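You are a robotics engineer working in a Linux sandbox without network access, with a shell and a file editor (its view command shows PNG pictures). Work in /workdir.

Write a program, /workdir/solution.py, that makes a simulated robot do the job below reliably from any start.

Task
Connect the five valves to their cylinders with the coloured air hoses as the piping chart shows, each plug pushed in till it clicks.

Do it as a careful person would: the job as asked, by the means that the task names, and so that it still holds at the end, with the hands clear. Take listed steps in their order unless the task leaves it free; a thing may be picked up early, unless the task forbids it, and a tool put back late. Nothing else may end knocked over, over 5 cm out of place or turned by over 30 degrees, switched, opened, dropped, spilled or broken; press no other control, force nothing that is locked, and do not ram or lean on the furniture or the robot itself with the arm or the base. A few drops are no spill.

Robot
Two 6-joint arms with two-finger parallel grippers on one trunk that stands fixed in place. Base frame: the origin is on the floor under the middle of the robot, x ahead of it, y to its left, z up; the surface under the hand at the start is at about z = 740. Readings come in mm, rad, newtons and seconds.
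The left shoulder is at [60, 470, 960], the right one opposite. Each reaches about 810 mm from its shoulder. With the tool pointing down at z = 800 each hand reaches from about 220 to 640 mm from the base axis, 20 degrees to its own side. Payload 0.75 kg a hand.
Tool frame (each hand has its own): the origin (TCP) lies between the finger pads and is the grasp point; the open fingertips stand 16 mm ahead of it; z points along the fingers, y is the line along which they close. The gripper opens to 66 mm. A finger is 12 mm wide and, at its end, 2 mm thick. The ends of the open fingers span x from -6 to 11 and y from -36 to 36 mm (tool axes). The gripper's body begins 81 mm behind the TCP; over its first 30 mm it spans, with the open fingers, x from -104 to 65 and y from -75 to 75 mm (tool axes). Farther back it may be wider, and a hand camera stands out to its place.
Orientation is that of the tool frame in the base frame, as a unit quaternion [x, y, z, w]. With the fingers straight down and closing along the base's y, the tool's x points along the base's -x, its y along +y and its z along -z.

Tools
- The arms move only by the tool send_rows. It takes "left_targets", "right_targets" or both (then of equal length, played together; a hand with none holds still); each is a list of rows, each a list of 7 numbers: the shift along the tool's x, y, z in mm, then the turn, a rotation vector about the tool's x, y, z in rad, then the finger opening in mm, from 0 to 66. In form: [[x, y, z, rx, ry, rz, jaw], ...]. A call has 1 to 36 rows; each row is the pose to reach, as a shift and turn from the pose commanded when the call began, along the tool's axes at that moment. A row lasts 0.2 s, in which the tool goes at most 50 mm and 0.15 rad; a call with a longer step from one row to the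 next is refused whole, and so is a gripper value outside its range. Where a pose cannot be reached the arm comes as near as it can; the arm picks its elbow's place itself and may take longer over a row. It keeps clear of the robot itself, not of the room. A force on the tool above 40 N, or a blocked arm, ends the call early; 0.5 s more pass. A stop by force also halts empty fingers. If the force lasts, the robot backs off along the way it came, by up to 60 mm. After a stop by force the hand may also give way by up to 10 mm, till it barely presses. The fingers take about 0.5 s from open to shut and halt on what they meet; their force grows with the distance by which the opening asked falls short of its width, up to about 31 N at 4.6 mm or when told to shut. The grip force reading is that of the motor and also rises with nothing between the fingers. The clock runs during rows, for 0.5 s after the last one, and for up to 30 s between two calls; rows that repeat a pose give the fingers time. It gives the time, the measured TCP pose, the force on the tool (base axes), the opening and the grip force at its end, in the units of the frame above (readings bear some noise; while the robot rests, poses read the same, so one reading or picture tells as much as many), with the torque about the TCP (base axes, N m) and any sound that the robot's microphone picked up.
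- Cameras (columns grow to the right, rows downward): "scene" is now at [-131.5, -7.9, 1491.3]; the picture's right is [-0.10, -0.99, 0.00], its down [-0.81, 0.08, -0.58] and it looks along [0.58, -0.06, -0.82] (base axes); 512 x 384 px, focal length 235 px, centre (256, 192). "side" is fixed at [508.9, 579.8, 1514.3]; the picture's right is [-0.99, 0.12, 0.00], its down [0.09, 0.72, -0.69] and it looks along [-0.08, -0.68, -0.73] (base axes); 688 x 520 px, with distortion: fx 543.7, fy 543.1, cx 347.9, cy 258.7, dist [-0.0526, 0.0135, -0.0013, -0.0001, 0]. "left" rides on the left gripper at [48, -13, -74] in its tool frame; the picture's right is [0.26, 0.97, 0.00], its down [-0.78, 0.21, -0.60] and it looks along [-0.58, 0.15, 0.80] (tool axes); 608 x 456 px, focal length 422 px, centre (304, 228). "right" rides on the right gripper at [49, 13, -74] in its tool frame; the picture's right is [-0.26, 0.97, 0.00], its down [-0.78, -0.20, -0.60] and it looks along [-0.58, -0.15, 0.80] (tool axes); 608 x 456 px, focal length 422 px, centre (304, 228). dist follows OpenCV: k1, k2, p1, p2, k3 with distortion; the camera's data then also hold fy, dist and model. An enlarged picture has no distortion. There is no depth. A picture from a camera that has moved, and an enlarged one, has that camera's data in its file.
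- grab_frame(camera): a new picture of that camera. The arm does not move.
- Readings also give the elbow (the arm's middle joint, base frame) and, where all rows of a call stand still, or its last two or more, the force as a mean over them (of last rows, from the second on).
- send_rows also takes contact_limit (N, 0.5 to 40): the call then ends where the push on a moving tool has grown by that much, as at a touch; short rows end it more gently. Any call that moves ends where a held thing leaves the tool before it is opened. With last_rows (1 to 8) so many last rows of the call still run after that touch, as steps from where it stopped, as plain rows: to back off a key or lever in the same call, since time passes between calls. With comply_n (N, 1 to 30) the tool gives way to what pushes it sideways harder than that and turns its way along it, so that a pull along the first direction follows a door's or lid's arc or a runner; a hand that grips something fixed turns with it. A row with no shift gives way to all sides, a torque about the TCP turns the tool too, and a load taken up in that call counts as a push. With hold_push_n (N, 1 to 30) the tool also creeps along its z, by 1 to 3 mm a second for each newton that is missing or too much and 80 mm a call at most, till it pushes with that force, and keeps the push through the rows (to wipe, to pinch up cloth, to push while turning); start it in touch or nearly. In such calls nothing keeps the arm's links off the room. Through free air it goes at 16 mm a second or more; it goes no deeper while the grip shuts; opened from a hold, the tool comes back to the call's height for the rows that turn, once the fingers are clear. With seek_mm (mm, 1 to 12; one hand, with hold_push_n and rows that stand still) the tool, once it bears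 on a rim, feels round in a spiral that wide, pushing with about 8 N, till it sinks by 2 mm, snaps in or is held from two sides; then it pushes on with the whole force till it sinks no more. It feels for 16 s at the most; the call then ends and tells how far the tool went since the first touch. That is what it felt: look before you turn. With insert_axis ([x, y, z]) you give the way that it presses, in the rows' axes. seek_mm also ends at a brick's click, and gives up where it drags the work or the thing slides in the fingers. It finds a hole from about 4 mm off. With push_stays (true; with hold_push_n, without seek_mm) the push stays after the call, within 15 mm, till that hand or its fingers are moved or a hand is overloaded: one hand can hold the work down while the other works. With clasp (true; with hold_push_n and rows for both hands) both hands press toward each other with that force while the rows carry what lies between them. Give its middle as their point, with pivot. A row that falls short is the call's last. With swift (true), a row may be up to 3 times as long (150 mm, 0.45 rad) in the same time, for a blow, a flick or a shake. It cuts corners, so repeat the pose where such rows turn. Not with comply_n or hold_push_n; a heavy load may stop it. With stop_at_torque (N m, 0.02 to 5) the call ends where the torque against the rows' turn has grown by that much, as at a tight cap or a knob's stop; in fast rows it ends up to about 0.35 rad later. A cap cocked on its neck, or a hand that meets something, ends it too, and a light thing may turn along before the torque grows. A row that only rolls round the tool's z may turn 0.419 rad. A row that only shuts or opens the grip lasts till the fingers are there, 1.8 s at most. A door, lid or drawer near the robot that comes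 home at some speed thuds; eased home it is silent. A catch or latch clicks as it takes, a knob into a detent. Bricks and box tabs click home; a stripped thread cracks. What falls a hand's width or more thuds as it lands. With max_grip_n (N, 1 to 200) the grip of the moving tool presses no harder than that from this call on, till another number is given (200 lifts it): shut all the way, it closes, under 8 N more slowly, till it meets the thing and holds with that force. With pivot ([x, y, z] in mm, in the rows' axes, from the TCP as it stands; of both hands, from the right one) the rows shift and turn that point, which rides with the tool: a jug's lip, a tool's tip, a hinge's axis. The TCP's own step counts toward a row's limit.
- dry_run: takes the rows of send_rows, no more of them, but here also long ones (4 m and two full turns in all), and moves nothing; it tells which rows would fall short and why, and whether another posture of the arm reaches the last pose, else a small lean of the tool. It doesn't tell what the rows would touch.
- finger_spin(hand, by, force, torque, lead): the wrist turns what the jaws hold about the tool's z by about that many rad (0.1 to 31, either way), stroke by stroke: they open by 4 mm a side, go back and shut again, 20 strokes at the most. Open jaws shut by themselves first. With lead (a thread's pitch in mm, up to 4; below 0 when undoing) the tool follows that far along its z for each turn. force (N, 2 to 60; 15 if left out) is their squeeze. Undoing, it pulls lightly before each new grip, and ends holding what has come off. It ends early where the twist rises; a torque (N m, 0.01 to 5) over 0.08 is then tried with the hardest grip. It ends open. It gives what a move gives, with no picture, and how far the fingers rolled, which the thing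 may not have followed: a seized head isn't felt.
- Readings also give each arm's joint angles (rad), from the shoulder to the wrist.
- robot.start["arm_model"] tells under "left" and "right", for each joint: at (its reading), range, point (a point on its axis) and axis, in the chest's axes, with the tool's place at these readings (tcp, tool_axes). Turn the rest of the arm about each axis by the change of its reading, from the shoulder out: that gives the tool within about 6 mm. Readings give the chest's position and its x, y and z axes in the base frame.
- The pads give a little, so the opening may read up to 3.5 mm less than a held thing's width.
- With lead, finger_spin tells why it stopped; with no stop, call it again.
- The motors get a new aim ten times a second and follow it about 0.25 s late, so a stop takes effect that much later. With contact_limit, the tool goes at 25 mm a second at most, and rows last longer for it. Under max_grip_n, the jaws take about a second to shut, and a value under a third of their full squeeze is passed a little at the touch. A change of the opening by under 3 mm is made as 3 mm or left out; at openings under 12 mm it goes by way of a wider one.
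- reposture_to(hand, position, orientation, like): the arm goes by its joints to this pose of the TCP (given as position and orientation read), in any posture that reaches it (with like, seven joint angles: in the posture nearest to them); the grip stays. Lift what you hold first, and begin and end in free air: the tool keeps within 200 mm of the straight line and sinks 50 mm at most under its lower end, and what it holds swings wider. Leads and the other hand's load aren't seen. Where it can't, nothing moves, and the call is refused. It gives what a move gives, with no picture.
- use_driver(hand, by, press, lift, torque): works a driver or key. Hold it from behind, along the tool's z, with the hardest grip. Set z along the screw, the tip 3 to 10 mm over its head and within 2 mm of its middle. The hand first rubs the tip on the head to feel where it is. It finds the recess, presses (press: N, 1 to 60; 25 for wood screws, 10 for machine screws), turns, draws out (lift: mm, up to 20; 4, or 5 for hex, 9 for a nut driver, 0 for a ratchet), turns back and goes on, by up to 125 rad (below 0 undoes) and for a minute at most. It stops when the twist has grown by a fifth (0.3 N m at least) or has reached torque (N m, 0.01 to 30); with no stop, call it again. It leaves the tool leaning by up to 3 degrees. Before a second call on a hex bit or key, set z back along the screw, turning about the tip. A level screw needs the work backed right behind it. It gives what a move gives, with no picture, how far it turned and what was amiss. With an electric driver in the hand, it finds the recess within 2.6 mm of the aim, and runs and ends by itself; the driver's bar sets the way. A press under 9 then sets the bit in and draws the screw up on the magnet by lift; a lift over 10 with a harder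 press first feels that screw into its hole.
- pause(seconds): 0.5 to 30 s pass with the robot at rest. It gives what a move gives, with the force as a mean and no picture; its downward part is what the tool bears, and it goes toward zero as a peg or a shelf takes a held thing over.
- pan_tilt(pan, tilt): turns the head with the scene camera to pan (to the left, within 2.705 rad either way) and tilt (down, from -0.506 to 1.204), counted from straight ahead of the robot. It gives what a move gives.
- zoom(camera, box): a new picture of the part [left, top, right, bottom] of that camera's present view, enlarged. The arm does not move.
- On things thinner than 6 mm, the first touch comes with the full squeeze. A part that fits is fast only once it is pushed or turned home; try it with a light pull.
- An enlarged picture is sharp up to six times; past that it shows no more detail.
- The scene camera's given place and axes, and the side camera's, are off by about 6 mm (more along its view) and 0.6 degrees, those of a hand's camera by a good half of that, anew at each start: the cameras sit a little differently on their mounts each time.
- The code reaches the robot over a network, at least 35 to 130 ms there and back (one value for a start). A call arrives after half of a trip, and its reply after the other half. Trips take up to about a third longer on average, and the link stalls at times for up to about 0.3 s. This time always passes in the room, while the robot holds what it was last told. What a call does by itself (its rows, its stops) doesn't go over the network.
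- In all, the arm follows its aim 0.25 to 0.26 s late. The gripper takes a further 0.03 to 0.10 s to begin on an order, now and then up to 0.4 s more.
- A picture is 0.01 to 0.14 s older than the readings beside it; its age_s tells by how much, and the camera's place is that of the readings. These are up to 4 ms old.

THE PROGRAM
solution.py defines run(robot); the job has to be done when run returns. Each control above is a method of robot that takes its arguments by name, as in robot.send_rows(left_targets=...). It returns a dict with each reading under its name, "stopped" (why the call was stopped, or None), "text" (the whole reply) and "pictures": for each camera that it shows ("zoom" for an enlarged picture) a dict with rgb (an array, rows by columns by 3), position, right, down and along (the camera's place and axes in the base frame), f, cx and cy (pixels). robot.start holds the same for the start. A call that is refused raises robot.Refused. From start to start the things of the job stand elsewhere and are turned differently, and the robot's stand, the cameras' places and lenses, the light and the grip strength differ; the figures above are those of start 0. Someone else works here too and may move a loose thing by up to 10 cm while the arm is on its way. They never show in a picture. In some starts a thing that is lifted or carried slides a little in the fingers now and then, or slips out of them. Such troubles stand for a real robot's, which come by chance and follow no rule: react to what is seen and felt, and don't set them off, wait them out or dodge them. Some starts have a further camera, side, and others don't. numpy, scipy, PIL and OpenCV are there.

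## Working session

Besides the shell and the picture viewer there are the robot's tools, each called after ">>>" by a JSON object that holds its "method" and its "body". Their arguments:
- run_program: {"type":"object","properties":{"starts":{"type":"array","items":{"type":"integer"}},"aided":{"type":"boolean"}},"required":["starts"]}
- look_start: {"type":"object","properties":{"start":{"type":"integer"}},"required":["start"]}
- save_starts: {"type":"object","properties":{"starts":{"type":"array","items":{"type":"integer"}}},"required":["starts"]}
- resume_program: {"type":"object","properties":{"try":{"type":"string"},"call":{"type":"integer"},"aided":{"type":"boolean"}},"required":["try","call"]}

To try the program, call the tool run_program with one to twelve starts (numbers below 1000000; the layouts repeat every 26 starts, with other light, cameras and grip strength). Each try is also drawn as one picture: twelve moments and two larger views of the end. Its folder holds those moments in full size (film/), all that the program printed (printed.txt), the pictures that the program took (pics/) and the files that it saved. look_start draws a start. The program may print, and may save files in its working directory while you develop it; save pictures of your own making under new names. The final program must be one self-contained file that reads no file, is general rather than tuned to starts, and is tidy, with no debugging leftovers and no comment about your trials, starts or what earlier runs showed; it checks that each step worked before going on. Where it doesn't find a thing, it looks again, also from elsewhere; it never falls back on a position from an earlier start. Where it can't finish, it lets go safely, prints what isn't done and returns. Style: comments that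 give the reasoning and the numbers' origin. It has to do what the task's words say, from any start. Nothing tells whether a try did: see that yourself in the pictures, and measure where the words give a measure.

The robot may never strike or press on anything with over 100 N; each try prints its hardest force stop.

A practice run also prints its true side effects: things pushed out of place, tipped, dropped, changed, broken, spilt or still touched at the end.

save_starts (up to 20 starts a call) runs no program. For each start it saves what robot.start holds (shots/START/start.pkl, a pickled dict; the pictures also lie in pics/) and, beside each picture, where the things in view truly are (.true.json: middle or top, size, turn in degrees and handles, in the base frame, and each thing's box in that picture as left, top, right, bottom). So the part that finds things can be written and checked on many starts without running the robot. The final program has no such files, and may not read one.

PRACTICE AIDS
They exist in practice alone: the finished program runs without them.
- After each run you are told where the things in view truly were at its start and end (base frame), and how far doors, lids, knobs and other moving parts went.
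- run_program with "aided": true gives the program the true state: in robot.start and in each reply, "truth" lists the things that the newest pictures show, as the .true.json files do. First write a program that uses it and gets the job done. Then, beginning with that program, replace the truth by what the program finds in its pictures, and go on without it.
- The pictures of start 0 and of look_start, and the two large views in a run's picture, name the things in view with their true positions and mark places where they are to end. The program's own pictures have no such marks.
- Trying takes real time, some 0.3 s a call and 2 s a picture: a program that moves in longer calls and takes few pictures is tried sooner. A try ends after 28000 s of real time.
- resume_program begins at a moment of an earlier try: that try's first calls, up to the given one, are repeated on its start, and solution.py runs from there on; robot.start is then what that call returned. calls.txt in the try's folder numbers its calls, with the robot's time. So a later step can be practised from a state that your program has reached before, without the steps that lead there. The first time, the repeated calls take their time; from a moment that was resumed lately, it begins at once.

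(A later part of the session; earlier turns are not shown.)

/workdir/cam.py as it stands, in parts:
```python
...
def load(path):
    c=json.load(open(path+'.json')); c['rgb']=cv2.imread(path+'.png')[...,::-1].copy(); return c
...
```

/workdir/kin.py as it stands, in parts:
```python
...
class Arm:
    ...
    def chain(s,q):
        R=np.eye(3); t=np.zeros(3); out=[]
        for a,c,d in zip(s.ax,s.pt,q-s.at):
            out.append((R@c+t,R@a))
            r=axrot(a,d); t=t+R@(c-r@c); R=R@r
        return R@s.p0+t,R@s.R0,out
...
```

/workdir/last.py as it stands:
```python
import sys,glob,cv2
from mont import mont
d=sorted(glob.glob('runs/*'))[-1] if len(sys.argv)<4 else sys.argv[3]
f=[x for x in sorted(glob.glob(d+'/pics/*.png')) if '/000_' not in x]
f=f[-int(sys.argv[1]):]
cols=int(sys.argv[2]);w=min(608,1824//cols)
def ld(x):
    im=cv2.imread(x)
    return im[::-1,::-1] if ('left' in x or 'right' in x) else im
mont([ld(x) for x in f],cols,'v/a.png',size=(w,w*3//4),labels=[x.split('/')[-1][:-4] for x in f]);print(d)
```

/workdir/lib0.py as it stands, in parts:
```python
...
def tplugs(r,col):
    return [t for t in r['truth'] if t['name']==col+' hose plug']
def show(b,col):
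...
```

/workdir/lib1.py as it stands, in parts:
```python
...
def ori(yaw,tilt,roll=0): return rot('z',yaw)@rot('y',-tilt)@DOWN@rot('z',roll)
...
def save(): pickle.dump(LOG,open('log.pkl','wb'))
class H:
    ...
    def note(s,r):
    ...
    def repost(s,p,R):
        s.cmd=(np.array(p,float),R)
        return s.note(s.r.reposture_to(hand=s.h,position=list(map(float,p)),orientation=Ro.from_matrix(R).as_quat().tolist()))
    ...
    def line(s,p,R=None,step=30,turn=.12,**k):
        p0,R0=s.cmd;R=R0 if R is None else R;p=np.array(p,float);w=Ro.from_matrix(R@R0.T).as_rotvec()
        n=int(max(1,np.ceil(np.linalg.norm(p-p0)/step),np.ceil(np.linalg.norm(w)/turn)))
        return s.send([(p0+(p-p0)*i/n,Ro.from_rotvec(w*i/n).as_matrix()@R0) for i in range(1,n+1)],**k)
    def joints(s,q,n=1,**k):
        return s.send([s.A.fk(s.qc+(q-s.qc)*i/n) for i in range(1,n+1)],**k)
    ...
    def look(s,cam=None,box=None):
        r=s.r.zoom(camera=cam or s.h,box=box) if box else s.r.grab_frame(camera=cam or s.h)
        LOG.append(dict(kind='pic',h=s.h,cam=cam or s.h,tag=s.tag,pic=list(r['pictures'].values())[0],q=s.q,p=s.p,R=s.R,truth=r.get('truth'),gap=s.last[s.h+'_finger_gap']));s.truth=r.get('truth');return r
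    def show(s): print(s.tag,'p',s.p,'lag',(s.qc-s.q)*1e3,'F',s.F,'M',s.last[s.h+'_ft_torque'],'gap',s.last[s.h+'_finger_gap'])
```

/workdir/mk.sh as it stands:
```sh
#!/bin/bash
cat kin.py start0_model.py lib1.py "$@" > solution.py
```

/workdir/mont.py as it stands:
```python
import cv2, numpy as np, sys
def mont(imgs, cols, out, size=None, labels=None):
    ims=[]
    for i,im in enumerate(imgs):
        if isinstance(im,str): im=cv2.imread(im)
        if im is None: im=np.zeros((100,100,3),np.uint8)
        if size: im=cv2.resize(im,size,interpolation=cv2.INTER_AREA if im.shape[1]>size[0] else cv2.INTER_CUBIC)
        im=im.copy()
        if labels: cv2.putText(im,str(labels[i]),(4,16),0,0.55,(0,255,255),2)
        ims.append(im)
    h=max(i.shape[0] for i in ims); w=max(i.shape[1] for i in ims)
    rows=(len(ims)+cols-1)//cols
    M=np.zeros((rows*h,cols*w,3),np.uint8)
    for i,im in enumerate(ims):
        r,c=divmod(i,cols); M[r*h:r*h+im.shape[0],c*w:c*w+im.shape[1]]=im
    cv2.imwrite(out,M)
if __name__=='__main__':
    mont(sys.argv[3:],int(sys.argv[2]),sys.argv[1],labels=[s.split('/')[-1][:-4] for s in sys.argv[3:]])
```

```bash
cd /workdir && head -16 runs/010_start0/printed.txt; cat > kid.py <<'E'
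from kin import *
import pickle,sys
np.set_printoptions(precision=2,suppress=True,linewidth=200)
s=pickle.load(open('shots/0/start.pkl','rb'));A=Arm(s,'left')
L=[l for l in pickle.load(open(sys.argv[1]+'/log.pkl','rb')) if l['kind']=='move' and not l['stop']]
def jac(q):
    p,_,ch=A.chain(q);return np.array([np.r_[np.cross(a,(p-c)/1000),a] for c,a in ch]).T
for name in('pinv','full','fullF','fullM'):
    X=[];Y=[]
    for l in L:
        J=jac(l['q']);e=l['qc']-l['q']
        if name=='pinv': G=-np.linalg.pinv(J[:3].T);y=l['F']
        else:
            G=-np.linalg.inv(J.T);y=np.r_[l['F'],l['M']]
            w={'full':[1,1,1,10,10,10],'fullF':[1,1,1,0,0,0],'fullM':[0,0,0,10,10,10]}[name];G=G*np.array(w)[:,None];y=y*w
        X.append(np.c_[G*e,G]);Y.append(y)
    X=np.vstack(X);Y=np.concatenate(Y);k=np.linalg.lstsq(X,Y,rcond=1e-6)[0];print(name,k,(X@k-Y).std())
T=np.array([-jac(l['q']).T@np.r_[l['F'],l['M']] for l in L]);e=np.array([l['qc']-l['q'] for l in L])
for j in range(6):
    c=np.polyfit(e[:,j],T[:,j],1);print(j,c,(np.polyval(c,e[:,j])-T[:,j]).std())
E
python3 kid.py runs/010_start0
```

```text
free p [398.2 190.3 797.4] lag [-3.7 -6.5  0.8 -6.4 -4.2  2.5] F [ 0.4 -1.4  2.6] M [0.15, -0.09, 0.17] gap 66.0
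down p [396.9 193.3 760. ] lag [ -3.7   6.8  -9.6 -15.6  -6.9  15.5] F [-8.1  4.9 14.1] M [0.39, 0.35, 0.32] gap 66.0
j0+1 p [396.2 192.9 759.6] lag [ 31.1   2.8 -11.6  -1.7 -14.   15.4] F [-3.2 10.  13. ] M [0.1, 0.02, -0.24] gap 66.0
j0-1 p [396.7 193.4 759.7] lag [-44.9   4.8 -13.6  -3.7  -8.    8.4] F [-16.7   3.4  19.4] M [1.01, 0.08, 0.53] gap 66.0
j2+1 p [395.8 193.3 759.7] lag [-6.9  6.8 11.4 12.3 -5.  12.4] F [ 2.5 -5.5 10.9] M [0.31, -0.04, 0.18] gap 65.5
j2-1 p [405.1 183.7 761.9] lag [ 0.1 -7.2 -8.6  6.3  0.  -5.6] F [-5.  4.  6.] M [0.12, -0.16, 0.2] gap 66.0
j3+1 p [402.1 187.4 761.1] lag [ 0.1 -2.2 12.4 40.3  0.   7.4] F [ 8.9 -7.5  4.3] M [0.17, -0.09, -0.28] gap 65.0
j3-1 p [400.6 186.3 759.6] lag [-4.9 -5.2 -1.6 -9.7 -1.   1.5] F [-1.5 -0.7  4.2] M [0.1, -0.02, 0.19] gap 65.8
j4+1 p [402.5 196.4 760.1] lag [ -3.9  -9.2  -2.6  20.3   7.  -19.6] F [ 1.1 -1.3  1.8] M [-0.19, 0.13, -0.15] gap 66.0
j4-1 p [402.3 197.3 759.9] lag [ 23.1   9.8 -11.6  -8.7 -29.   33.4] F [-11.7  10.7  25.7] M [1.48, 0.11, 0.76] gap 66.0
j5+1 p [404.2 197.8 761.7] lag [17.1  6.8 -9.6 10.3 -5.  26.4] F [-3.5  6.  14.5] M [0.39, 0.26, -0.02] gap 66.0
j5-1 p [403.  195.5 760.6] lag [ 12.2   2.8  -4.6   1.2  -5.  -23.5] F [-1.3  5.  10.1] M [-0.46, 0.03, -0.09] gap 65.5
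j1+1 p [401.7 195.2 759.6] lag [  7.1  19.8  -4.6   3.3 -10.   20.4] F [-8.4  9.  24.4] M [-0.26, 0.07, -0.51] gap 65.0
j1-1 p [401.8 194.9 759.9] lag [  7.1 -20.2  -2.6  -5.7 -10.   22.4] F [-0.5  2.2  1.1] M [0.32, -0.18, 0.03] gap 66.0
free p [398.6 189.5 798.1] lag [ -5.1  -4.1   1.5   7.6  -6.  -12.4] F [ 1.  -1.1  2.9] M [0.17, 0.16, -0.05] gap 66.0
down p [399.  191.1 758.6] lag [ -1.1  25.1  -4.1   7.3 -25.5 -36.3] F [-13.8   9.2  34.2] M [1.53, -0.07, 0.62] gap 65.8
pinv [    69.79    184.35    216.49     47.76    272.95    -75.88     -1.61      2.16      1.66      1.66     -0.2  -14101.2 ] 2.2374029382080094
full [ 26.53 127.47  67.13   1.95  47.03   4.65  -0.36   2.87   0.48   0.01  -0.41  -0.04] 4.112285386740186
fullF [ 63.68 180.13 209.68  -1.48 100.55   7.63   0.76   2.8    1.26  -1.3    0.54  -1.16] 2.2158092652169294
fullM [ 9.87  0.22 -1.3  -0.23 21.1   4.25 -0.48  0.96  0.3   0.01 -0.02 -0.04] 1.7955040921875152
0 [68.71 -0.05] 0.19897783661890375
1 [182.36   2.53] 1.351929776713061
2 [261.47   1.2 ] 0.5926786826021695
3 [23.51  0.06] 0.27185049255916116
4 [101.19  -0.12] 0.5398940761458441
5 [ 9.01 -0.03] 0.14409883227158146
```

```bash
cd /workdir && cat >> kid.py <<'E'
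for l,t,x in zip(L,T,e): print(l['tag'].ljust(5),x*1e3,t,l['F'],)
print(L[5]['text'])
E
python3 kid.py runs/010_start0 | tail -75
```

```text
pinv [    69.79    184.35    216.49     47.76    272.95    -75.88     -1.61      2.16      1.66      1.66     -0.2  -14101.2 ] 2.2374029382080094
full [ 26.53 127.47  67.13   1.95  47.03   4.65  -0.36   2.87   0.48   0.01  -0.41  -0.04] 4.112285386740186
fullF [ 63.68 180.13 209.68  -1.48 100.55   7.63   0.76   2.8    1.26  -1.3    0.54  -1.16] 2.2158092652169294
fullM [ 9.87  0.22 -1.3  -0.23 21.1   4.25 -0.48  0.96  0.3   0.01 -0.02 -0.04] 1.7955040921875152
0 [68.71 -0.05] 0.19897783661890375
1 [182.36   2.53] 1.351929776713061
2 [261.47   1.2 ] 0.5926786826021695
3 [23.51  0.06] 0.27185049255916116
4 [101.19  -0.12] 0.5398940761458441
5 [ 9.01 -0.03] 0.14409883227158146
free  [ -0.44  -3.02   1.02 -14.15   0.83  10.97] [-0.34  1.34  1.4   0.21  0.1  -0.06] [ 0.4 -2.   3. ]
free  [-3.67 -6.53  0.78 -6.43 -4.21  2.5 ] [-0.18  1.28  1.13  0.19 -0.17 -0.04] [ 0.44 -1.39  2.62]
down  [ -3.67  -4.91  -0.09 -12.69  -4.16  11.  ] [ 0.09  1.05  0.31 -0.01 -0.42 -0.08] [-0.82  0.35  2.89]
down  [-3.67 -3.78 -2.11 -8.04 -2.73  8.4 ] [-0.09  1.22  0.41  0.06 -0.38 -0.03] [-0.99  0.15  3.25]
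down  [ -1.67  -2.21  -5.27 -12.12  -3.95  12.34] [ 0.1   0.97 -0.41 -0.14 -0.57 -0.05] [-2.34  1.68  3.65]
down  [ -3.67   6.78  -9.57 -15.59  -6.89  15.48] [-0.25  3.72 -1.21 -0.44 -1.25 -0.01] [-8.06  4.93 14.11]
j0+1  [ 31.15   2.82 -11.62  -1.71 -13.98  15.44] [ 2.23  3.47 -1.46  0.01 -2.19  0.25] [-3.16  9.96 13.03]
j0-1  [-44.85   4.82 -13.62  -3.71  -7.98   8.44] [-2.96  4.78 -2.14 -0.54 -1.2   0.2 ] [-16.71   3.36  19.35]
j2+1  [-6.86  6.82 11.38 12.28 -4.98 12.44] [-0.96  5.58  4.6   0.94 -0.6   0.05] [ 2.52 -5.47 10.9 ]
j2-1  [ 0.15 -7.18 -8.62  6.29  0.02 -5.57] [ 0.16  1.4  -1.26 -0.33 -0.86 -0.08] [-5.02  4.05  6.04]
j3+1  [ 0.15 -2.18 12.37 40.3   0.02  7.42] [-0.33  4.07  5.66  1.53 -0.05  0.33] [ 8.91 -7.5   4.35]
j3-1  [-4.86 -5.18 -1.62 -9.73 -0.98  1.45] [-0.47  1.65  0.68  0.02 -0.24 -0.09] [-1.52 -0.68  4.16]
j4+1  [ -3.86  -9.17  -2.63  20.28   7.02 -19.56] [-0.3   1.19  1.16  0.27  0.2  -0.  ] [ 1.06 -1.27  1.84]
j4-1  [ 23.15   9.82 -11.62  -8.71 -28.98  33.43] [ 1.24  6.62 -2.27 -0.44 -3.67  0.28] [-11.71  10.74  25.7 ]
j5+1  [17.14  6.82 -9.64 10.32 -4.98 26.39] [ 1.09  4.36 -0.21  0.13 -1.8   0.26] [-3.52  5.99 14.48]
j5-1  [ 12.15   2.83  -4.6    1.25  -4.98 -23.52] [ 1.27  3.74  0.57  0.02 -1.1  -0.21] [-1.26  4.96 10.1 ]
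j1+1  [ 7.15 19.82 -4.62  3.28 -9.98 20.44] [ 0.28  8.13  0.27  0.41 -2.08  0.24] [-8.36  9.01 24.39]
j1-1  [  7.15 -20.18  -2.62  -5.71  -9.98  22.44] [ 0.67 -0.05 -0.74  0.02 -0.72  0.17] [-0.45  2.22  1.15]
j1-1  [  4.25 -24.84 -11.29  -4.84   3.83   3.85] [ 0.09 -2.05 -1.34 -0.26  0.27  0.07] [ 0.39  0.53 -5.07]
free  [ -3.37 -22.39  -9.78   4.53  -4.72  -0.48] [-0.22 -1.63 -1.83 -0.01 -0.46  0.04] [-2.3  1.6 -3.6]
free  [ -5.14  -4.05   1.49   7.56  -5.96 -12.42] [-0.16  1.26  1.1   0.03  0.19  0.06] [ 0.96 -1.12  2.85]
down  [ -3.14  -5.98   1.58   7.84  -5.12 -10.74] [-0.21  1.37  1.24  0.    0.26  0.04] [ 1.08 -1.43  2.92]
down  [ -3.14  -3.29  -0.43   8.15  -5.79 -11.09] [-0.21  1.47  1.19  0.05  0.22  0.07] [ 0.89 -1.2   3.28]
down  [ -3.14  -5.02  -0.55   6.5   -3.94 -11.47] [-0.3   1.41  1.15  0.03  0.2   0.07] [ 0.83 -1.39  3.12]
down  [-1.14 -1.2  -0.78  6.88 -8.53 -9.89] [-0.12  2.2   0.47  0.11 -0.34  0.05] [-1.53  0.89  6.57]
down  [ -1.14  25.13  -4.11   7.3  -25.53 -36.34] [-0.1  10.76  0.03  0.14 -2.38 -0.29] [-13.79   9.23  34.18]
j0-1  [-34.1   26.05  -5.83 -15.72 -19.73 -29.29] [-2.58  7.58 -1.59 -0.73 -2.66 -0.51] [-17.34   4.58  26.71]
j2+1  [-0.1  30.05 10.17 -8.72 -4.73  6.71] [-0.17  8.6   2.95  0.02 -0.04 -0.17] [-4.38  2.06 22.62]
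j3+1  [ 10.91  25.05  -1.85  13.3  -11.72 -12.3 ] [ 0.72  6.67  1.65  0.3  -0.55 -0.06] [-3.39  4.12 18.79]
j3-1  [ -8.11  23.05  -7.81 -17.74 -11.75 -12.27] [-0.78  5.01 -0.59 -0.33 -1.25 -0.34] [-9.45  4.1  16.39]
j4+1  [-0.1  23.04  3.18 -2.71  9.27 38.7 ] [-0.2   3.67  2.65  0.36  0.97  0.3 ] [ 1.37 -1.02  6.9 ]
j4-1  [  3.9   28.06 -15.83 -15.73 -35.74 -34.28] [-0.02  7.99 -3.15 -0.36 -3.48 -0.68] [-18.27  12.09  30.35]
j5+1  [ 1.91 26.06 -7.85 -1.72  2.28 16.72] [ 0.    4.26 -0.32  0.11 -0.81 -0.02] [-6.57  4.99 13.27]
j5-1  [  1.89  25.04  -8.8  -11.71 -14.75 -31.3 ] [-0.13  6.64 -0.73 -0.11 -1.64 -0.38] [-11.06   6.92  21.72]
j1+1  [  1.9   43.05  -5.83  -6.72 -11.73   5.71] [ 0.18 10.14  0.28  0.26 -1.89 -0.13] [-12.04   9.23  31.43]
j1-1  [ -0.1    5.05  -5.83   2.28 -11.73 -10.29] [ 0.11  1.86 -1.13 -0.12 -0.98 -0.22] [-5.22  3.81  7.46]
j1-1  [  4.36 -11.52  -9.4   -3.08   1.13  11.16] [ 0.28 -1.98 -1.24  0.   -0.04 -0.04] [ 0.42  0.42 -5.07]
time_s: 9.2
left_position: [396.9, 193.3, 760.0]
left_orientation: [0.002, 0.946, 0.006, 0.323]
left_wrist_force: [-8.4, 4.3, 14.5]
left_mean force: [-8.06, 4.93, 14.11]
left_ft_torque: [0.39, 0.35, 0.32]
left_finger_gap: 66.0
left_gripper_force: 0.3
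left_joint angles: [0.915, 0.56, 0.0, 2.087, -1.463, 0.517, 2.243]
left_elbow: [188.0, 303.9, 1182.1]
right_position: [303.5, -182.6, 1119.7]
right_orientation: [-0.001, 1.0, -0.006, -0.003]
right_wrist_force: [0.1, -0.1, 0.0]
right_mean force: [-0.72, -0.26, 0.11]
right_ft_torque: [-0.09, 0.04, 0.01]
right_finger_gap: 66.0
right_gripper_force: 0.0
right_joint angles: [0.869, 0.091, 0.0, 1.257, -0.002, 1.806, 0.866]
right_elbow: [116.1, -404.0, 1253.2]
left joints allow a turn about the tool's z of: [5.236, -0.698]
chest position: [-0.3, 0.1, 960.0]
chest axes: [[1.0, 0.0, 0.0004], [0.0, 1.0, 0.0], [-0.0004, 0.0, 1.0]]
head pan, tilt: [-0.105, 0.953]
```

```bash
cd /workdir
cat > e3.py <<'E'
def plug(b,col,near):
    t=min([t for t in b.truth if t['name']==col+' hose plug'],key=lambda t:np.linalg.norm(np.subtract(t['centre'],near)))
    hose=[u for u in b.truth if u['name']==col+' air hose'];c=np.array(t['centre'])
    e=min(hose[0]['corners'],key=lambda x:np.linalg.norm(x-c)) if hose else c
    print('     truth',c,'tilt',t['tilt'],'yaw',t['yaw'],'c-end',c-e);return c
def run(robot):
    b=H(robot,'left');R=ori(86,38)
    b.tag='pre';b.repost([329,221,850],R);b.line([329,221,800],jaw=36);b.look();b.show()
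    b.line([329,221,772],step=10);b.look();b.show()
    for z in(768,765,762,759):
        b.line([329,221,z]);b.show()
        if b.F[2]>5: break
    b.look();b.tag='shut';b.line(b.cmd[0],jaw=0);b.look();b.show();plug(b,'blue',b.p)
    b.tag='up';b.line([329,221,840]);b.look();b.show();plug(b,'blue',b.p)
    b.line([400,100,840],ori(45,38));b.look();b.line([440,5,820],ori(-3.5,39));b.look();b.show();plug(b,'blue',b.p)
    b.tag='near';b.line([460,2,800]);b.look();b.show();plug(b,'blue',b.p)
    save()
E
./mk.sh e3.py
```

```text
(no output)
```

>>> {"method": "run_program", "body": {"starts": [0], "aided": true}}

```text
start 0: the program ran to its end; ended at 18 s after 19 calls; force stops 0; side effects: blue hose a is still touched; picture: runs/011_start0/film.png
truly, at the start (base frame, mm): red air hose middle [429.0, -146.0, 745.0]; red hose plug middle [398.0, 78.0, 748.0], turned -173.0 degrees; red hose plug middle [460.0, -370.0, 748.0], turned -173.0 degrees; blue air hose middle [310.0, 13.0, 745.0]; blue hose plug middle [325.0, 239.0, 748.0], turned -5.0 degrees; blue hose plug middle [298.0, -213.0, 748.0], turned 176.0 degrees; yellow air hose middle [503.0, -91.0, 745.0]; yellow hose plug middle [508.0, 136.0, 748.0], turned 179.0 degrees; yellow hose plug middle [498.0, -317.0, 748.0], turned 178.0 degrees; black air hose middle [366.0, -151.0, 745.0]; black hose plug middle [327.0, 72.0, 748.0], turned -173.0 degrees; black hose plug middle [408.0, -373.0, 748.0], turned -171.0 degrees; green air hose middle [472.0, -29.0, 745.0]; green hose plug middle [460.0, 197.0, 748.0], turned -178.0 degrees; green hose plug middle [482.0, -255.0, 748.0], turned -178.0 degrees
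truly, at the end (base frame, mm): red air hose middle [429.0, -146.0, 745.0]; red hose plug middle [398.0, 78.0, 748.0], turned -173.0 degrees; red hose plug middle [460.0, -370.0, 748.0], turned -173.0 degrees; blue air hose middle [316.0, -95.0, 753.0]; blue hose plug middle [472.0, 21.0, 774.0], turned -100.0 degrees; blue hose plug middle [276.0, -302.0, 747.0], turned -171.0 degrees; yellow air hose middle [503.0, -91.0, 745.0]; yellow hose plug middle [508.0, 136.0, 748.0], turned 179.0 degrees; yellow hose plug middle [498.0, -317.0, 748.0], turned 178.0 degrees; black air hose middle [366.0, -151.0, 745.0]; black hose plug middle [327.0, 72.0, 748.0], turned -173.0 degrees; black hose plug middle [408.0, -373.0, 748.0], turned -171.0 degrees; green air hose middle [472.0, -29.0, 745.0]; green hose plug middle [460.0, 197.0, 748.0], turned -178.0 degrees; green hose plug middle [482.0, -255.0, 748.0], turned -178.0 degrees; piping chart middle [801.0, -96.0, 940.0], turned -104.0 degrees
pre p [327.  221.9 797.9] lag [-2.6 -7.1 -0.1 -1.4 -3.3 -3.1] F [ 0.5 -0.9  2.5] M [0.18, 0.11, 0.08] gap 35.9
pre p [326.1 223.2 769.4] lag [-2.6 -6.  -5.2 -2.3 -1.5 -0.3] F [-2.   2.8  2.8] M [0.17, 0.12, 0.13] gap 35.9
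pre p [326.  223.3 765.7] lag [-2.6 -5.5 -6.6 -3.  -0.8 -1. ] F [-1.8  1.7  2.7] M [0.18, 0.13, 0.15] gap 35.9
pre p [326.  223.3 763. ] lag [-2.6 -3.4 -7.8 -3.6 -2.3 -1.5] F [-2.2  2.4  3.5] M [0.2, 0.13, 0.12] gap 35.9
pre p [325.9 223.5 760.5] lag [-2.6 -1.2 -9.1 -3.2 -0.7 -4.1] F [-2.4  2.2  5.4] M [0.08, 0.06, 0.09] gap 35.9
shut p [326.8 223.9 759.9] lag [-0.6 -3.2 -9.1  0.8  1.3 -6.1] F [-2.   2.7  5.7] M [-0.05, -0.03, -0.01] gap 13.8
     truth [320. 239. 748.] tilt 90 yaw -1.0 c-end [-1. 22.  0.]
up p [326.  225.3 826.6] lag [ -0.6 -33.3  -5.7   1.5   6.3  -3.4] F [ 0.6 -0.7 -5.4] M [-0.16, -0.14, -0.12] gap 13.8
     truth [319. 241. 814.] tilt 91 yaw 5.0 c-end [ 0. 23.  0.]
up p [437.1  11.  810.2] lag [  1.8  -6.4 -20.   -2.4   0.4  -1.5] F [-4.2  6.6  2.8] M [0.2, -0.04, 0.12] gap 13.8
     truth [451.  24. 794.] tilt 88 yaw -100.0 c-end [23.  1. -2.]
near p [458.1   8.5 789.7] lag [  2.9  -8.7 -13.5  -5.7  -2.9  -0.2] F [-4.8  8.4  2.8] M [0.21, -0.01, 0.11] gap 13.8
     truth [472.  21. 774.] tilt 88 yaw -100.0 c-end [22.  0. -1.]
```

```bash
cd /workdir && python3 last.py 9 3 && cat runs/011_start0/calls.txt | tail -5
```

```text
runs/011_start0
15 14.0 s grab_frame
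16 16.6 s send_rows
17 16.7 s grab_frame
18 17.9 s send_rows
19 18.1 s grab_frame
```

View /workdir/v/a.png

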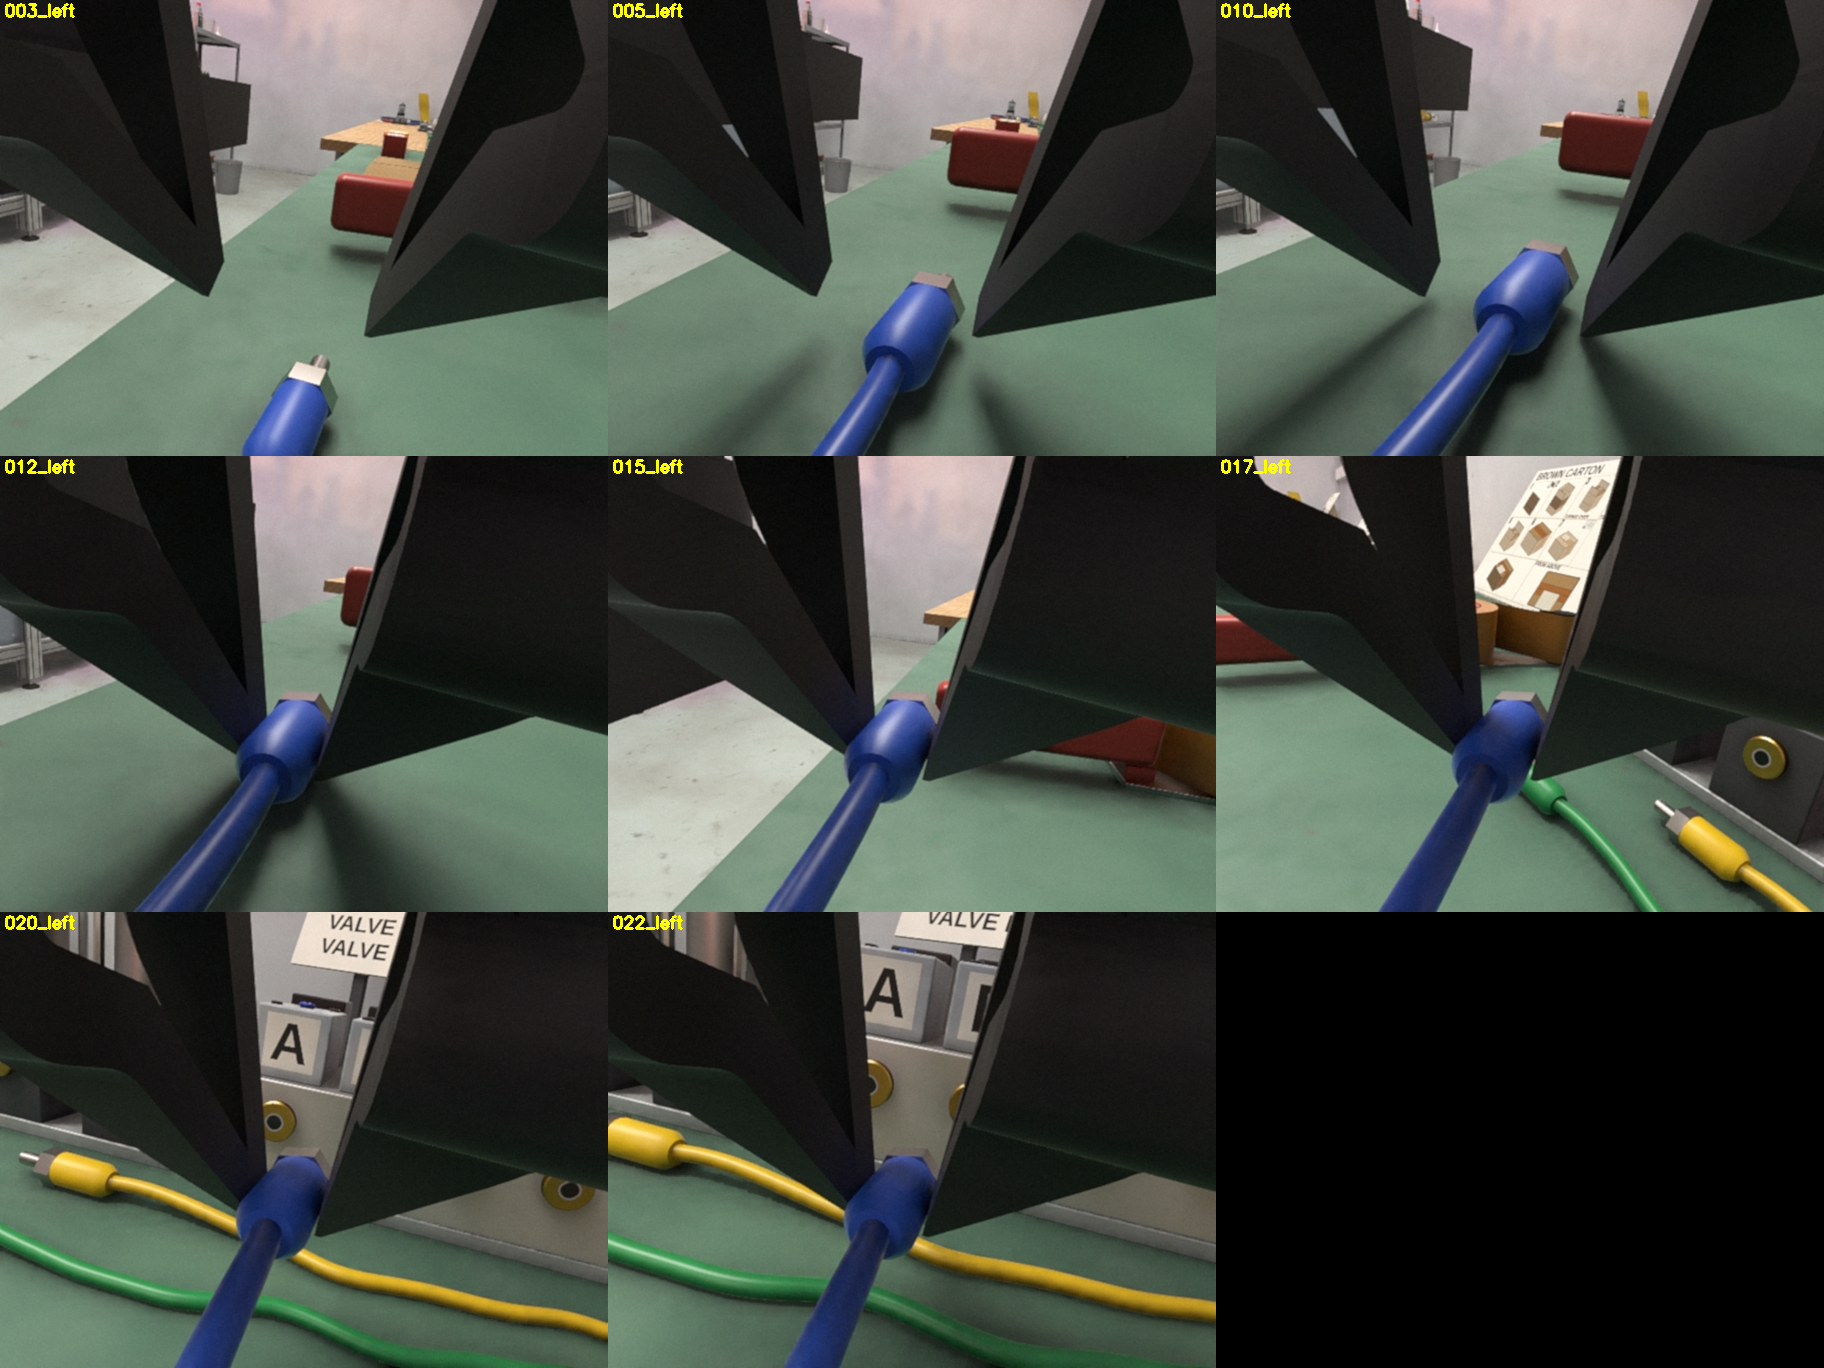

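```bash
cd /workdir && sed -n '1,5p' e3.py > e4.py && cat >> e4.py <<'E'
K=np.array([69,240,240,23,100,9.])
def run(robot):
    b=H(robot,'left');b.jaw=0;b.cmd=(np.array([460,2,800.]),ori(-3.5,39));b.note(robot.pause(seconds=.5))
    b.tag='app';b.line([475,-4,804],ori(-3.5,41));b.look();c=plug(b,'blue',b.p)
    goal=np.array([519.1,14.9,778.5]);stuck=0
    for i in range(16):
        d=goal-c;step=6 if d[0]>14 else 3
        d[0]=step
        if c[0]>519: d[1:]=0
        b.line(b.cmd[0]+d,step=3);b.look();b.show();c0=c;c=plug(b,'blue',b.p)
        if c[0]-c0[0]<1.5 and c[0]>515: break
    b.look('side',[260,270,340,330])
    q0=b.qc.copy();tip=b.p+c-b.p
    for F in(4,8,12,16,20,24,28):
        b.tag=f'F{F}';dq=b.jac(b.p+[14,12,-15])[:3].T@[F/1000,0,0]/K
        r=b.joints(q0+dq,2);b.look();b.show();c0=c;c=plug(b,'blue',b.p)
        if r['stopped'] or 'click' in r['text']: print(r['text']);break
        q0=q0+np.linalg.solve(b.jac(),[c[0]-c0[0],0,0,0,0,0])
    b.look('side',[260,270,340,330])
    save()
E
./mk.sh e4.py
```

```text
(no output)
```

>>> {"method": "resume_program", "body": {"try": "011_start0", "call": 19, "aided": true}}

```text
start 0: the program ran to its end; ended at 40 s after 31 calls; force stops 0; side effects: blue hose a is still touched; picture: runs/012_start0/film.png
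truly, at the start (base frame, mm): red air hose middle [429.0, -146.0, 745.0]; red hose plug middle [398.0, 78.0, 748.0], turned -173.0 degrees; red hose plug middle [460.0, -370.0, 748.0], turned -173.0 degrees; blue air hose middle [310.0, 13.0, 745.0]; blue hose plug middle [325.0, 239.0, 748.0], turned -5.0 degrees; blue hose plug middle [298.0, -213.0, 748.0], turned 176.0 degrees; yellow air hose middle [503.0, -91.0, 745.0]; yellow hose plug middle [508.0, 136.0, 748.0], turned 179.0 degrees; yellow hose plug middle [498.0, -317.0, 748.0], turned 178.0 degrees; black air hose middle [366.0, -151.0, 745.0]; black hose plug middle [327.0, 72.0, 748.0], turned -173.0 degrees; black hose plug middle [408.0, -373.0, 748.0], turned -171.0 degrees; green air hose middle [472.0, -29.0, 745.0]; green hose plug middle [460.0, 197.0, 748.0], turned -178.0 degrees; green hose plug middle [482.0, -255.0, 748.0], turned -178.0 degrees
truly, at the end (base frame, mm): red air hose middle [429.0, -146.0, 745.0]; red hose plug middle [398.0, 78.0, 748.0], turned -173.0 degrees; red hose plug middle [460.0, -370.0, 748.0], turned -173.0 degrees; blue air hose middle [352.0, -98.0, 754.0]; blue hose plug middle [517.0, 12.0, 778.0], turned -98.0 degrees; blue hose plug middle [266.0, -298.0, 747.0], turned 169.0 degrees; yellow air hose middle [503.0, -91.0, 745.0]; yellow hose plug middle [508.0, 136.0, 748.0], turned 179.0 degrees; yellow hose plug middle [498.0, -317.0, 748.0], turned 178.0 degrees; black air hose middle [366.0, -151.0, 745.0]; black hose plug middle [327.0, 72.0, 748.0], turned -173.0 degrees; black hose plug middle [408.0, -373.0, 748.0], turned -171.0 degrees; green air hose middle [472.0, -29.0, 745.0]; green hose plug middle [460.0, 197.0, 748.0], turned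 -178.0 degrees; green hose plug middle [482.0, -255.0, 748.0], turned -178.0 degrees; piping chart middle [801.0, -96.0, 940.0], turned -104.0 degrees
4.8] lag [ -3.   -5.9 -17.9  -1.    3.8  -5. ] F [-7.1 11.   1.9] M [-0.11, -0.09, -0.17] gap 13.8
     truth [515.  14. 779.] tilt 90 yaw -91.0 c-end [22.  0.  0.]
app p [502.9   2.3 794.6] lag [ -3.3  -6.9 -15.2  -1.9   2.7  -3.7] F [-7.9 11.   2.5] M [-0.14, -0.08, -0.13] gap 13.8
     truth [518.  14. 778.] tilt 90 yaw -91.0 c-end [23. -1. -1.]
app p [503.2   0.6 793.3] lag [-10.6 -11.7  -8.6  -7.7  -1.9  -1.3] F [-9.9 12.1  2.8] M [-0.1, -0.11, -0.13] gap 13.8
     truth [518.  12. 777.] tilt 90 yaw -92.0 c-end [23. -1. -1.]
F4 p [503.1   0.6 793.1] lag [-37.2 -15.3 -12.2 -23.3  -3.4  -1.7] F [-9.2  3.3  1.9] M [-0.04, 0.22, 0.2] gap 13.8
     truth [518.  12. 777.] tilt 90 yaw -91.0 c-end [23. -1.  0.]
F8 p [502.9   0.6 792.8] lag [-66.7 -17.  -21.9 -28.5  -1.7  -9.7] F [-10.7  -2.1   2.5] M [0.19, 0.24, 0.41] gap 13.8
     truth [517.  13. 777.] tilt 90 yaw -89.0 c-end [22.  0.  0.]
F12 p [502.8   0.8 792.8] lag [-91.8 -21.1 -19.8 -46.   -4.5  -1. ] F [-16.6   1.5  -0.1] M [-0.13, 0.49, 0.11] gap 13.8
     truth [517.  13. 777.] tilt 91 yaw -88.0 c-end [22.  0.  0.]
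F16 p [503.1   0.6 793.8] lag [-122.3  -22.8  -24.5  -53.3   -7.6   -6.9] F [-21.5   1.9   0.1] M [-0.13, 0.56, 0.22] gap 13.8
     truth [518.  13. 777.] tilt 89 yaw -96.0 c-end [23.  0. -1.]
STOP stopped in row 3 (left hand): the arm was blocked; the commanded pose is now the measured one
F20 p [503.7  -0.6 794. ] lag [ 0.2  1.6 -3.9  1.7  2.  -2.4] F [1.  0.6 0.2] M [-0.04, -0.08, -0.12] gap 13.5
     truth [517.  12. 778.] tilt 89 yaw -98.0 c-end [23. -1. -1.]
time_s: 39.9
left_position: [503.7, -0.6, 794.0]
left_orientation: [0.061, 0.933, 0.009, 0.355]
left_wrist_force: [1.0, 0.6, 0.2]
left_ft_torque: [-0.04, -0.08, -0.12]
left_finger_gap: 13.5
left_gripper_force: 31.6
left_joint angles: [0.981, 1.016, 0.0, 0.981, -0.801, 0.843, 1.309]
left_elbow: [219.0, 232.0, 1067.9]
right_position: [303.7, -182.5, 1119.7]
right_orientation: [-0.001, 1.0, -0.005, -0.003]
right_wrist_force: [-0.7, -0.3, -0.6]
right_ft_torque: [-0.02, 0.01, -0.02]
right_finger_gap: 66.0
right_gripper_force: 0.1
right_joint angles: [0.869, 0.093, 0.0, 1.257, -0.002, 1.806, 0.866]
right_elbow: [116.1, -404.0, 1253.2]
left joints allow a turn about the tool's z of: [4.363, -1.745]
chest position: [0.0, 0.1, 960.0]
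chest axes: [[1.0, 0.0, 0.0], [0.0, 1.0, 0.0], [0.0, 0.0, 1.0]]
head pan, tilt: [-0.105, 0.953]
stops so far: 1
stopped in row 3 (left hand): the arm was blocked; the commanded pose is now the measured one
```

```bash
cd /workdir && head -24 runs/012_start0/printed.txt | cut -c1-200; python3 last.py 12 4
```

```text
     truth [487.  14. 778.] tilt 90 yaw -90.0 c-end [22.  0.  0.]
app p [476.9   0.  793.9] lag [ -3.2  -9.2 -15.2  -2.    3.   -2.2] F [-6.4 10.4  2.5] M [-0.16, -0.11, -0.22] gap 13.8
     truth [492.  12. 778.] tilt 90 yaw -91.0 c-end [23.  0.  0.]
app p [483.7   4.5 794.4] lag [ -1.2  -7.2 -16.    0.2  -2.2  -5.2] F [-3.6  5.2  2.1] M [0.23, -0.01, 0.11] gap 13.8
     truth [498.  17. 779.] tilt 90 yaw -90.0 c-end [22.  0.  0.]
app p [488.3   1.3 794.5] lag [ -3.3  -4.5 -21.2   1.9   4.9  -6. ] F [-6.5 10.7  2.4] M [-0.12, -0.14, -0.15] gap 13.8
     truth [503.  14. 778.] tilt 90 yaw -90.0 c-end [23.  0. -1.]
app p [494.6   1.5 795. ] lag [ -2.2  -7.1 -16.2  -1.1   1.7  -2.6] F [-6.9 10.6  2.4] M [-0.13, -0.15, -0.2] gap 13.8
     truth [509.  14. 779.] tilt 90 yaw -91.0 c-end [22.  0.  0.]
app p [497.4   2.3 794.1] lag [ -2.6  -7.4 -16.9  -2.2   0.5  -3.2] F [-6.7 10.5  2.4] M [-0.07, -0.08, -0.08] gap 13.8
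     truth [512.  15. 778.] tilt 90 yaw -91.0 c-end [23.  0. -1.]
app p [500.7   2.2 794.8] lag [ -3.   -5.9 -17.9  -1.    3.8  -5. ] F [-7.1 11.   1.9] M [-0.11, -0.09, -0.17] gap 13.8
     truth [515.  14. 779.] tilt 90 yaw -91.0 c-end [22.  0.  0.]
app p [502.9   2.3 794.6] lag [ -3.3  -6.9 -15.2  -1.9   2.7  -3.7] F [-7.9 11.   2.5] M [-0.14, -0.08, -0.13] gap 13.8
     truth [518.  14. 778.] tilt 90 yaw -91.0 c-end [23. -1. -1.]
app p [503.2   0.6 793.3] lag [-10.6 -11.7  -8.6  -7.7  -1.9  -1.3] F [-9.9 12.1  2.8] M [-0.1, -0.11, -0.13] gap 13.8
     truth [518.  12. 777.] tilt 90 yaw -92.0 c-end [23. -1. -1.]
F4 p [503.1   0.6 793.1] lag [-37.2 -15.3 -12.2 -23.3  -3.4  -1.7] F [-9.2  3.3  1.9] M [-0.04, 0.22, 0.2] gap 13.8
     truth [518.  12. 777.] tilt 90 yaw -91.0 c-end [23. -1.  0.]
F8 p [502.9   0.6 792.8] lag [-66.7 -17.  -21.9 -28.5  -1.7  -9.7] F [-10.7  -2.1   2.5] M [0.19, 0.24, 0.41] gap 13.8
     truth [517.  13. 777.] tilt 90 yaw -89.0 c-end [22.  0.  0.]
F12 p [502.8   0.8 792.8] lag [-91.8 -21.1 -19.8 -46.   -4.5  -1. ] F [-16.6   1.5  -0.1] M [-0.13, 0.49, 0.11] gap 13.8
     truth [517.  13. 777.] tilt 91 yaw -88.0 c-end [22.  0.  0.]
F16 p [503.1   0.6 793.8] lag [-122.3  -22.8  -24.5  -53.3   -7.6   -6.9] F [-21.5   1.9   0.1] M [-0.13, 0.56, 0.22] gap 13.8
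runs/012_start0
```

View /workdir/v/a.png

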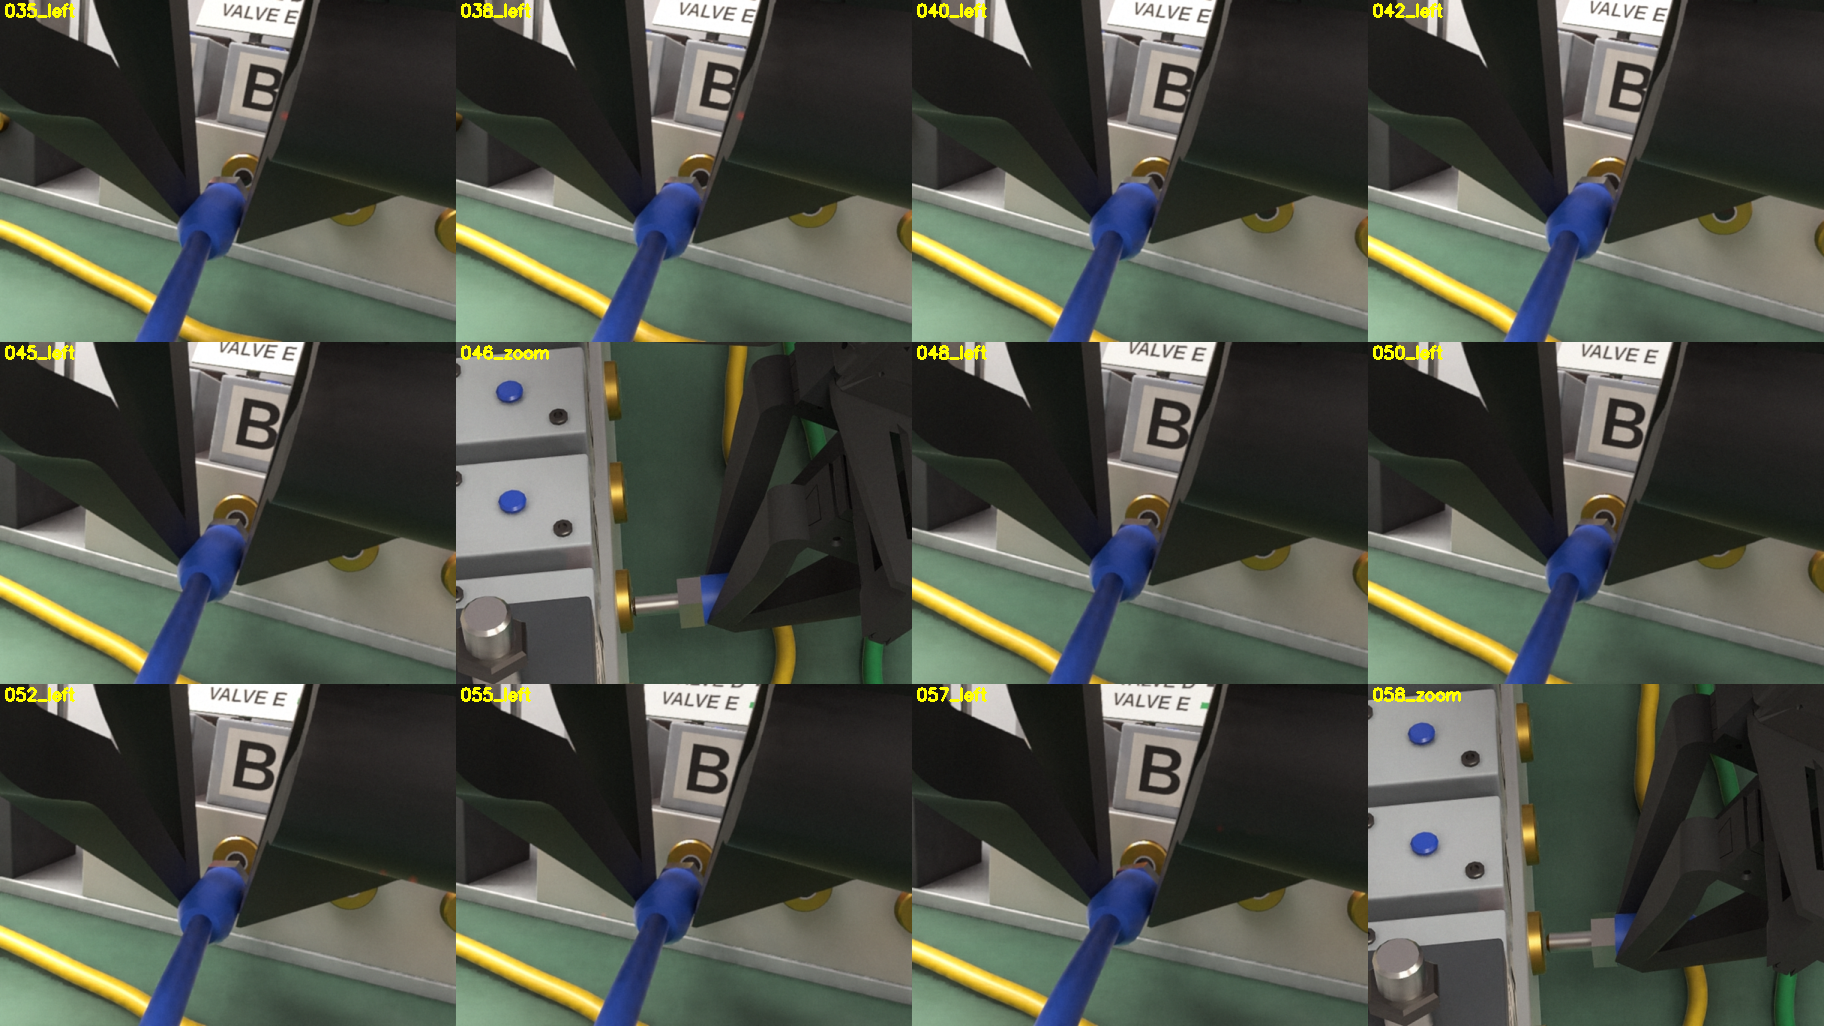

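```bash
cd /workdir && sed -n '1,5p' e3.py > e5.py && cat >> e5.py <<'E'
K=np.array([69,240,240,23,100,9.])
def run(robot):
    b=H(robot,'left');b.jaw=0;b.cmd=(np.array([460,2,800.]),ori(-3.5,39));b.note(robot.pause(seconds=.5))
    b.tag='app';b.line([475,-4,804],ori(-3.5,41))
    for n,(dy,dz) in enumerate(((0,1.5),(0,3),(1.5,1.5),(1.5,0),(-1.5,1.5),(0,-1.5),(1.5,3),(3,1.5))):
        goal=np.array([0,2.3+dy,794.6+dz]);b.tag=f'a{n}'
        b.line([b.cmd[0][0]+481-b.p[0],*b.cmd[0][1:]])
        for x in(489,494,498,501):
            goal[0]=x;d=goal-b.p;d[1:]*=.7 if x>489 else 0;d[0]=max(d[0],2)
            b.line(b.cmd[0]+d,step=3)
        b.look();print(dy,dz,'before',b.p-[0,2.3,794.6]);plug(b,'blue',b.p)
        for i in range(3):
            b.line(b.cmd[0]+[2.5,0,0],step=3);b.look();b.show();c=plug(b,'blue',b.p)
            if b.p[0]<503.8 and i: break
    save()
E
./mk.sh e5.py
```

```text
(no output)
```

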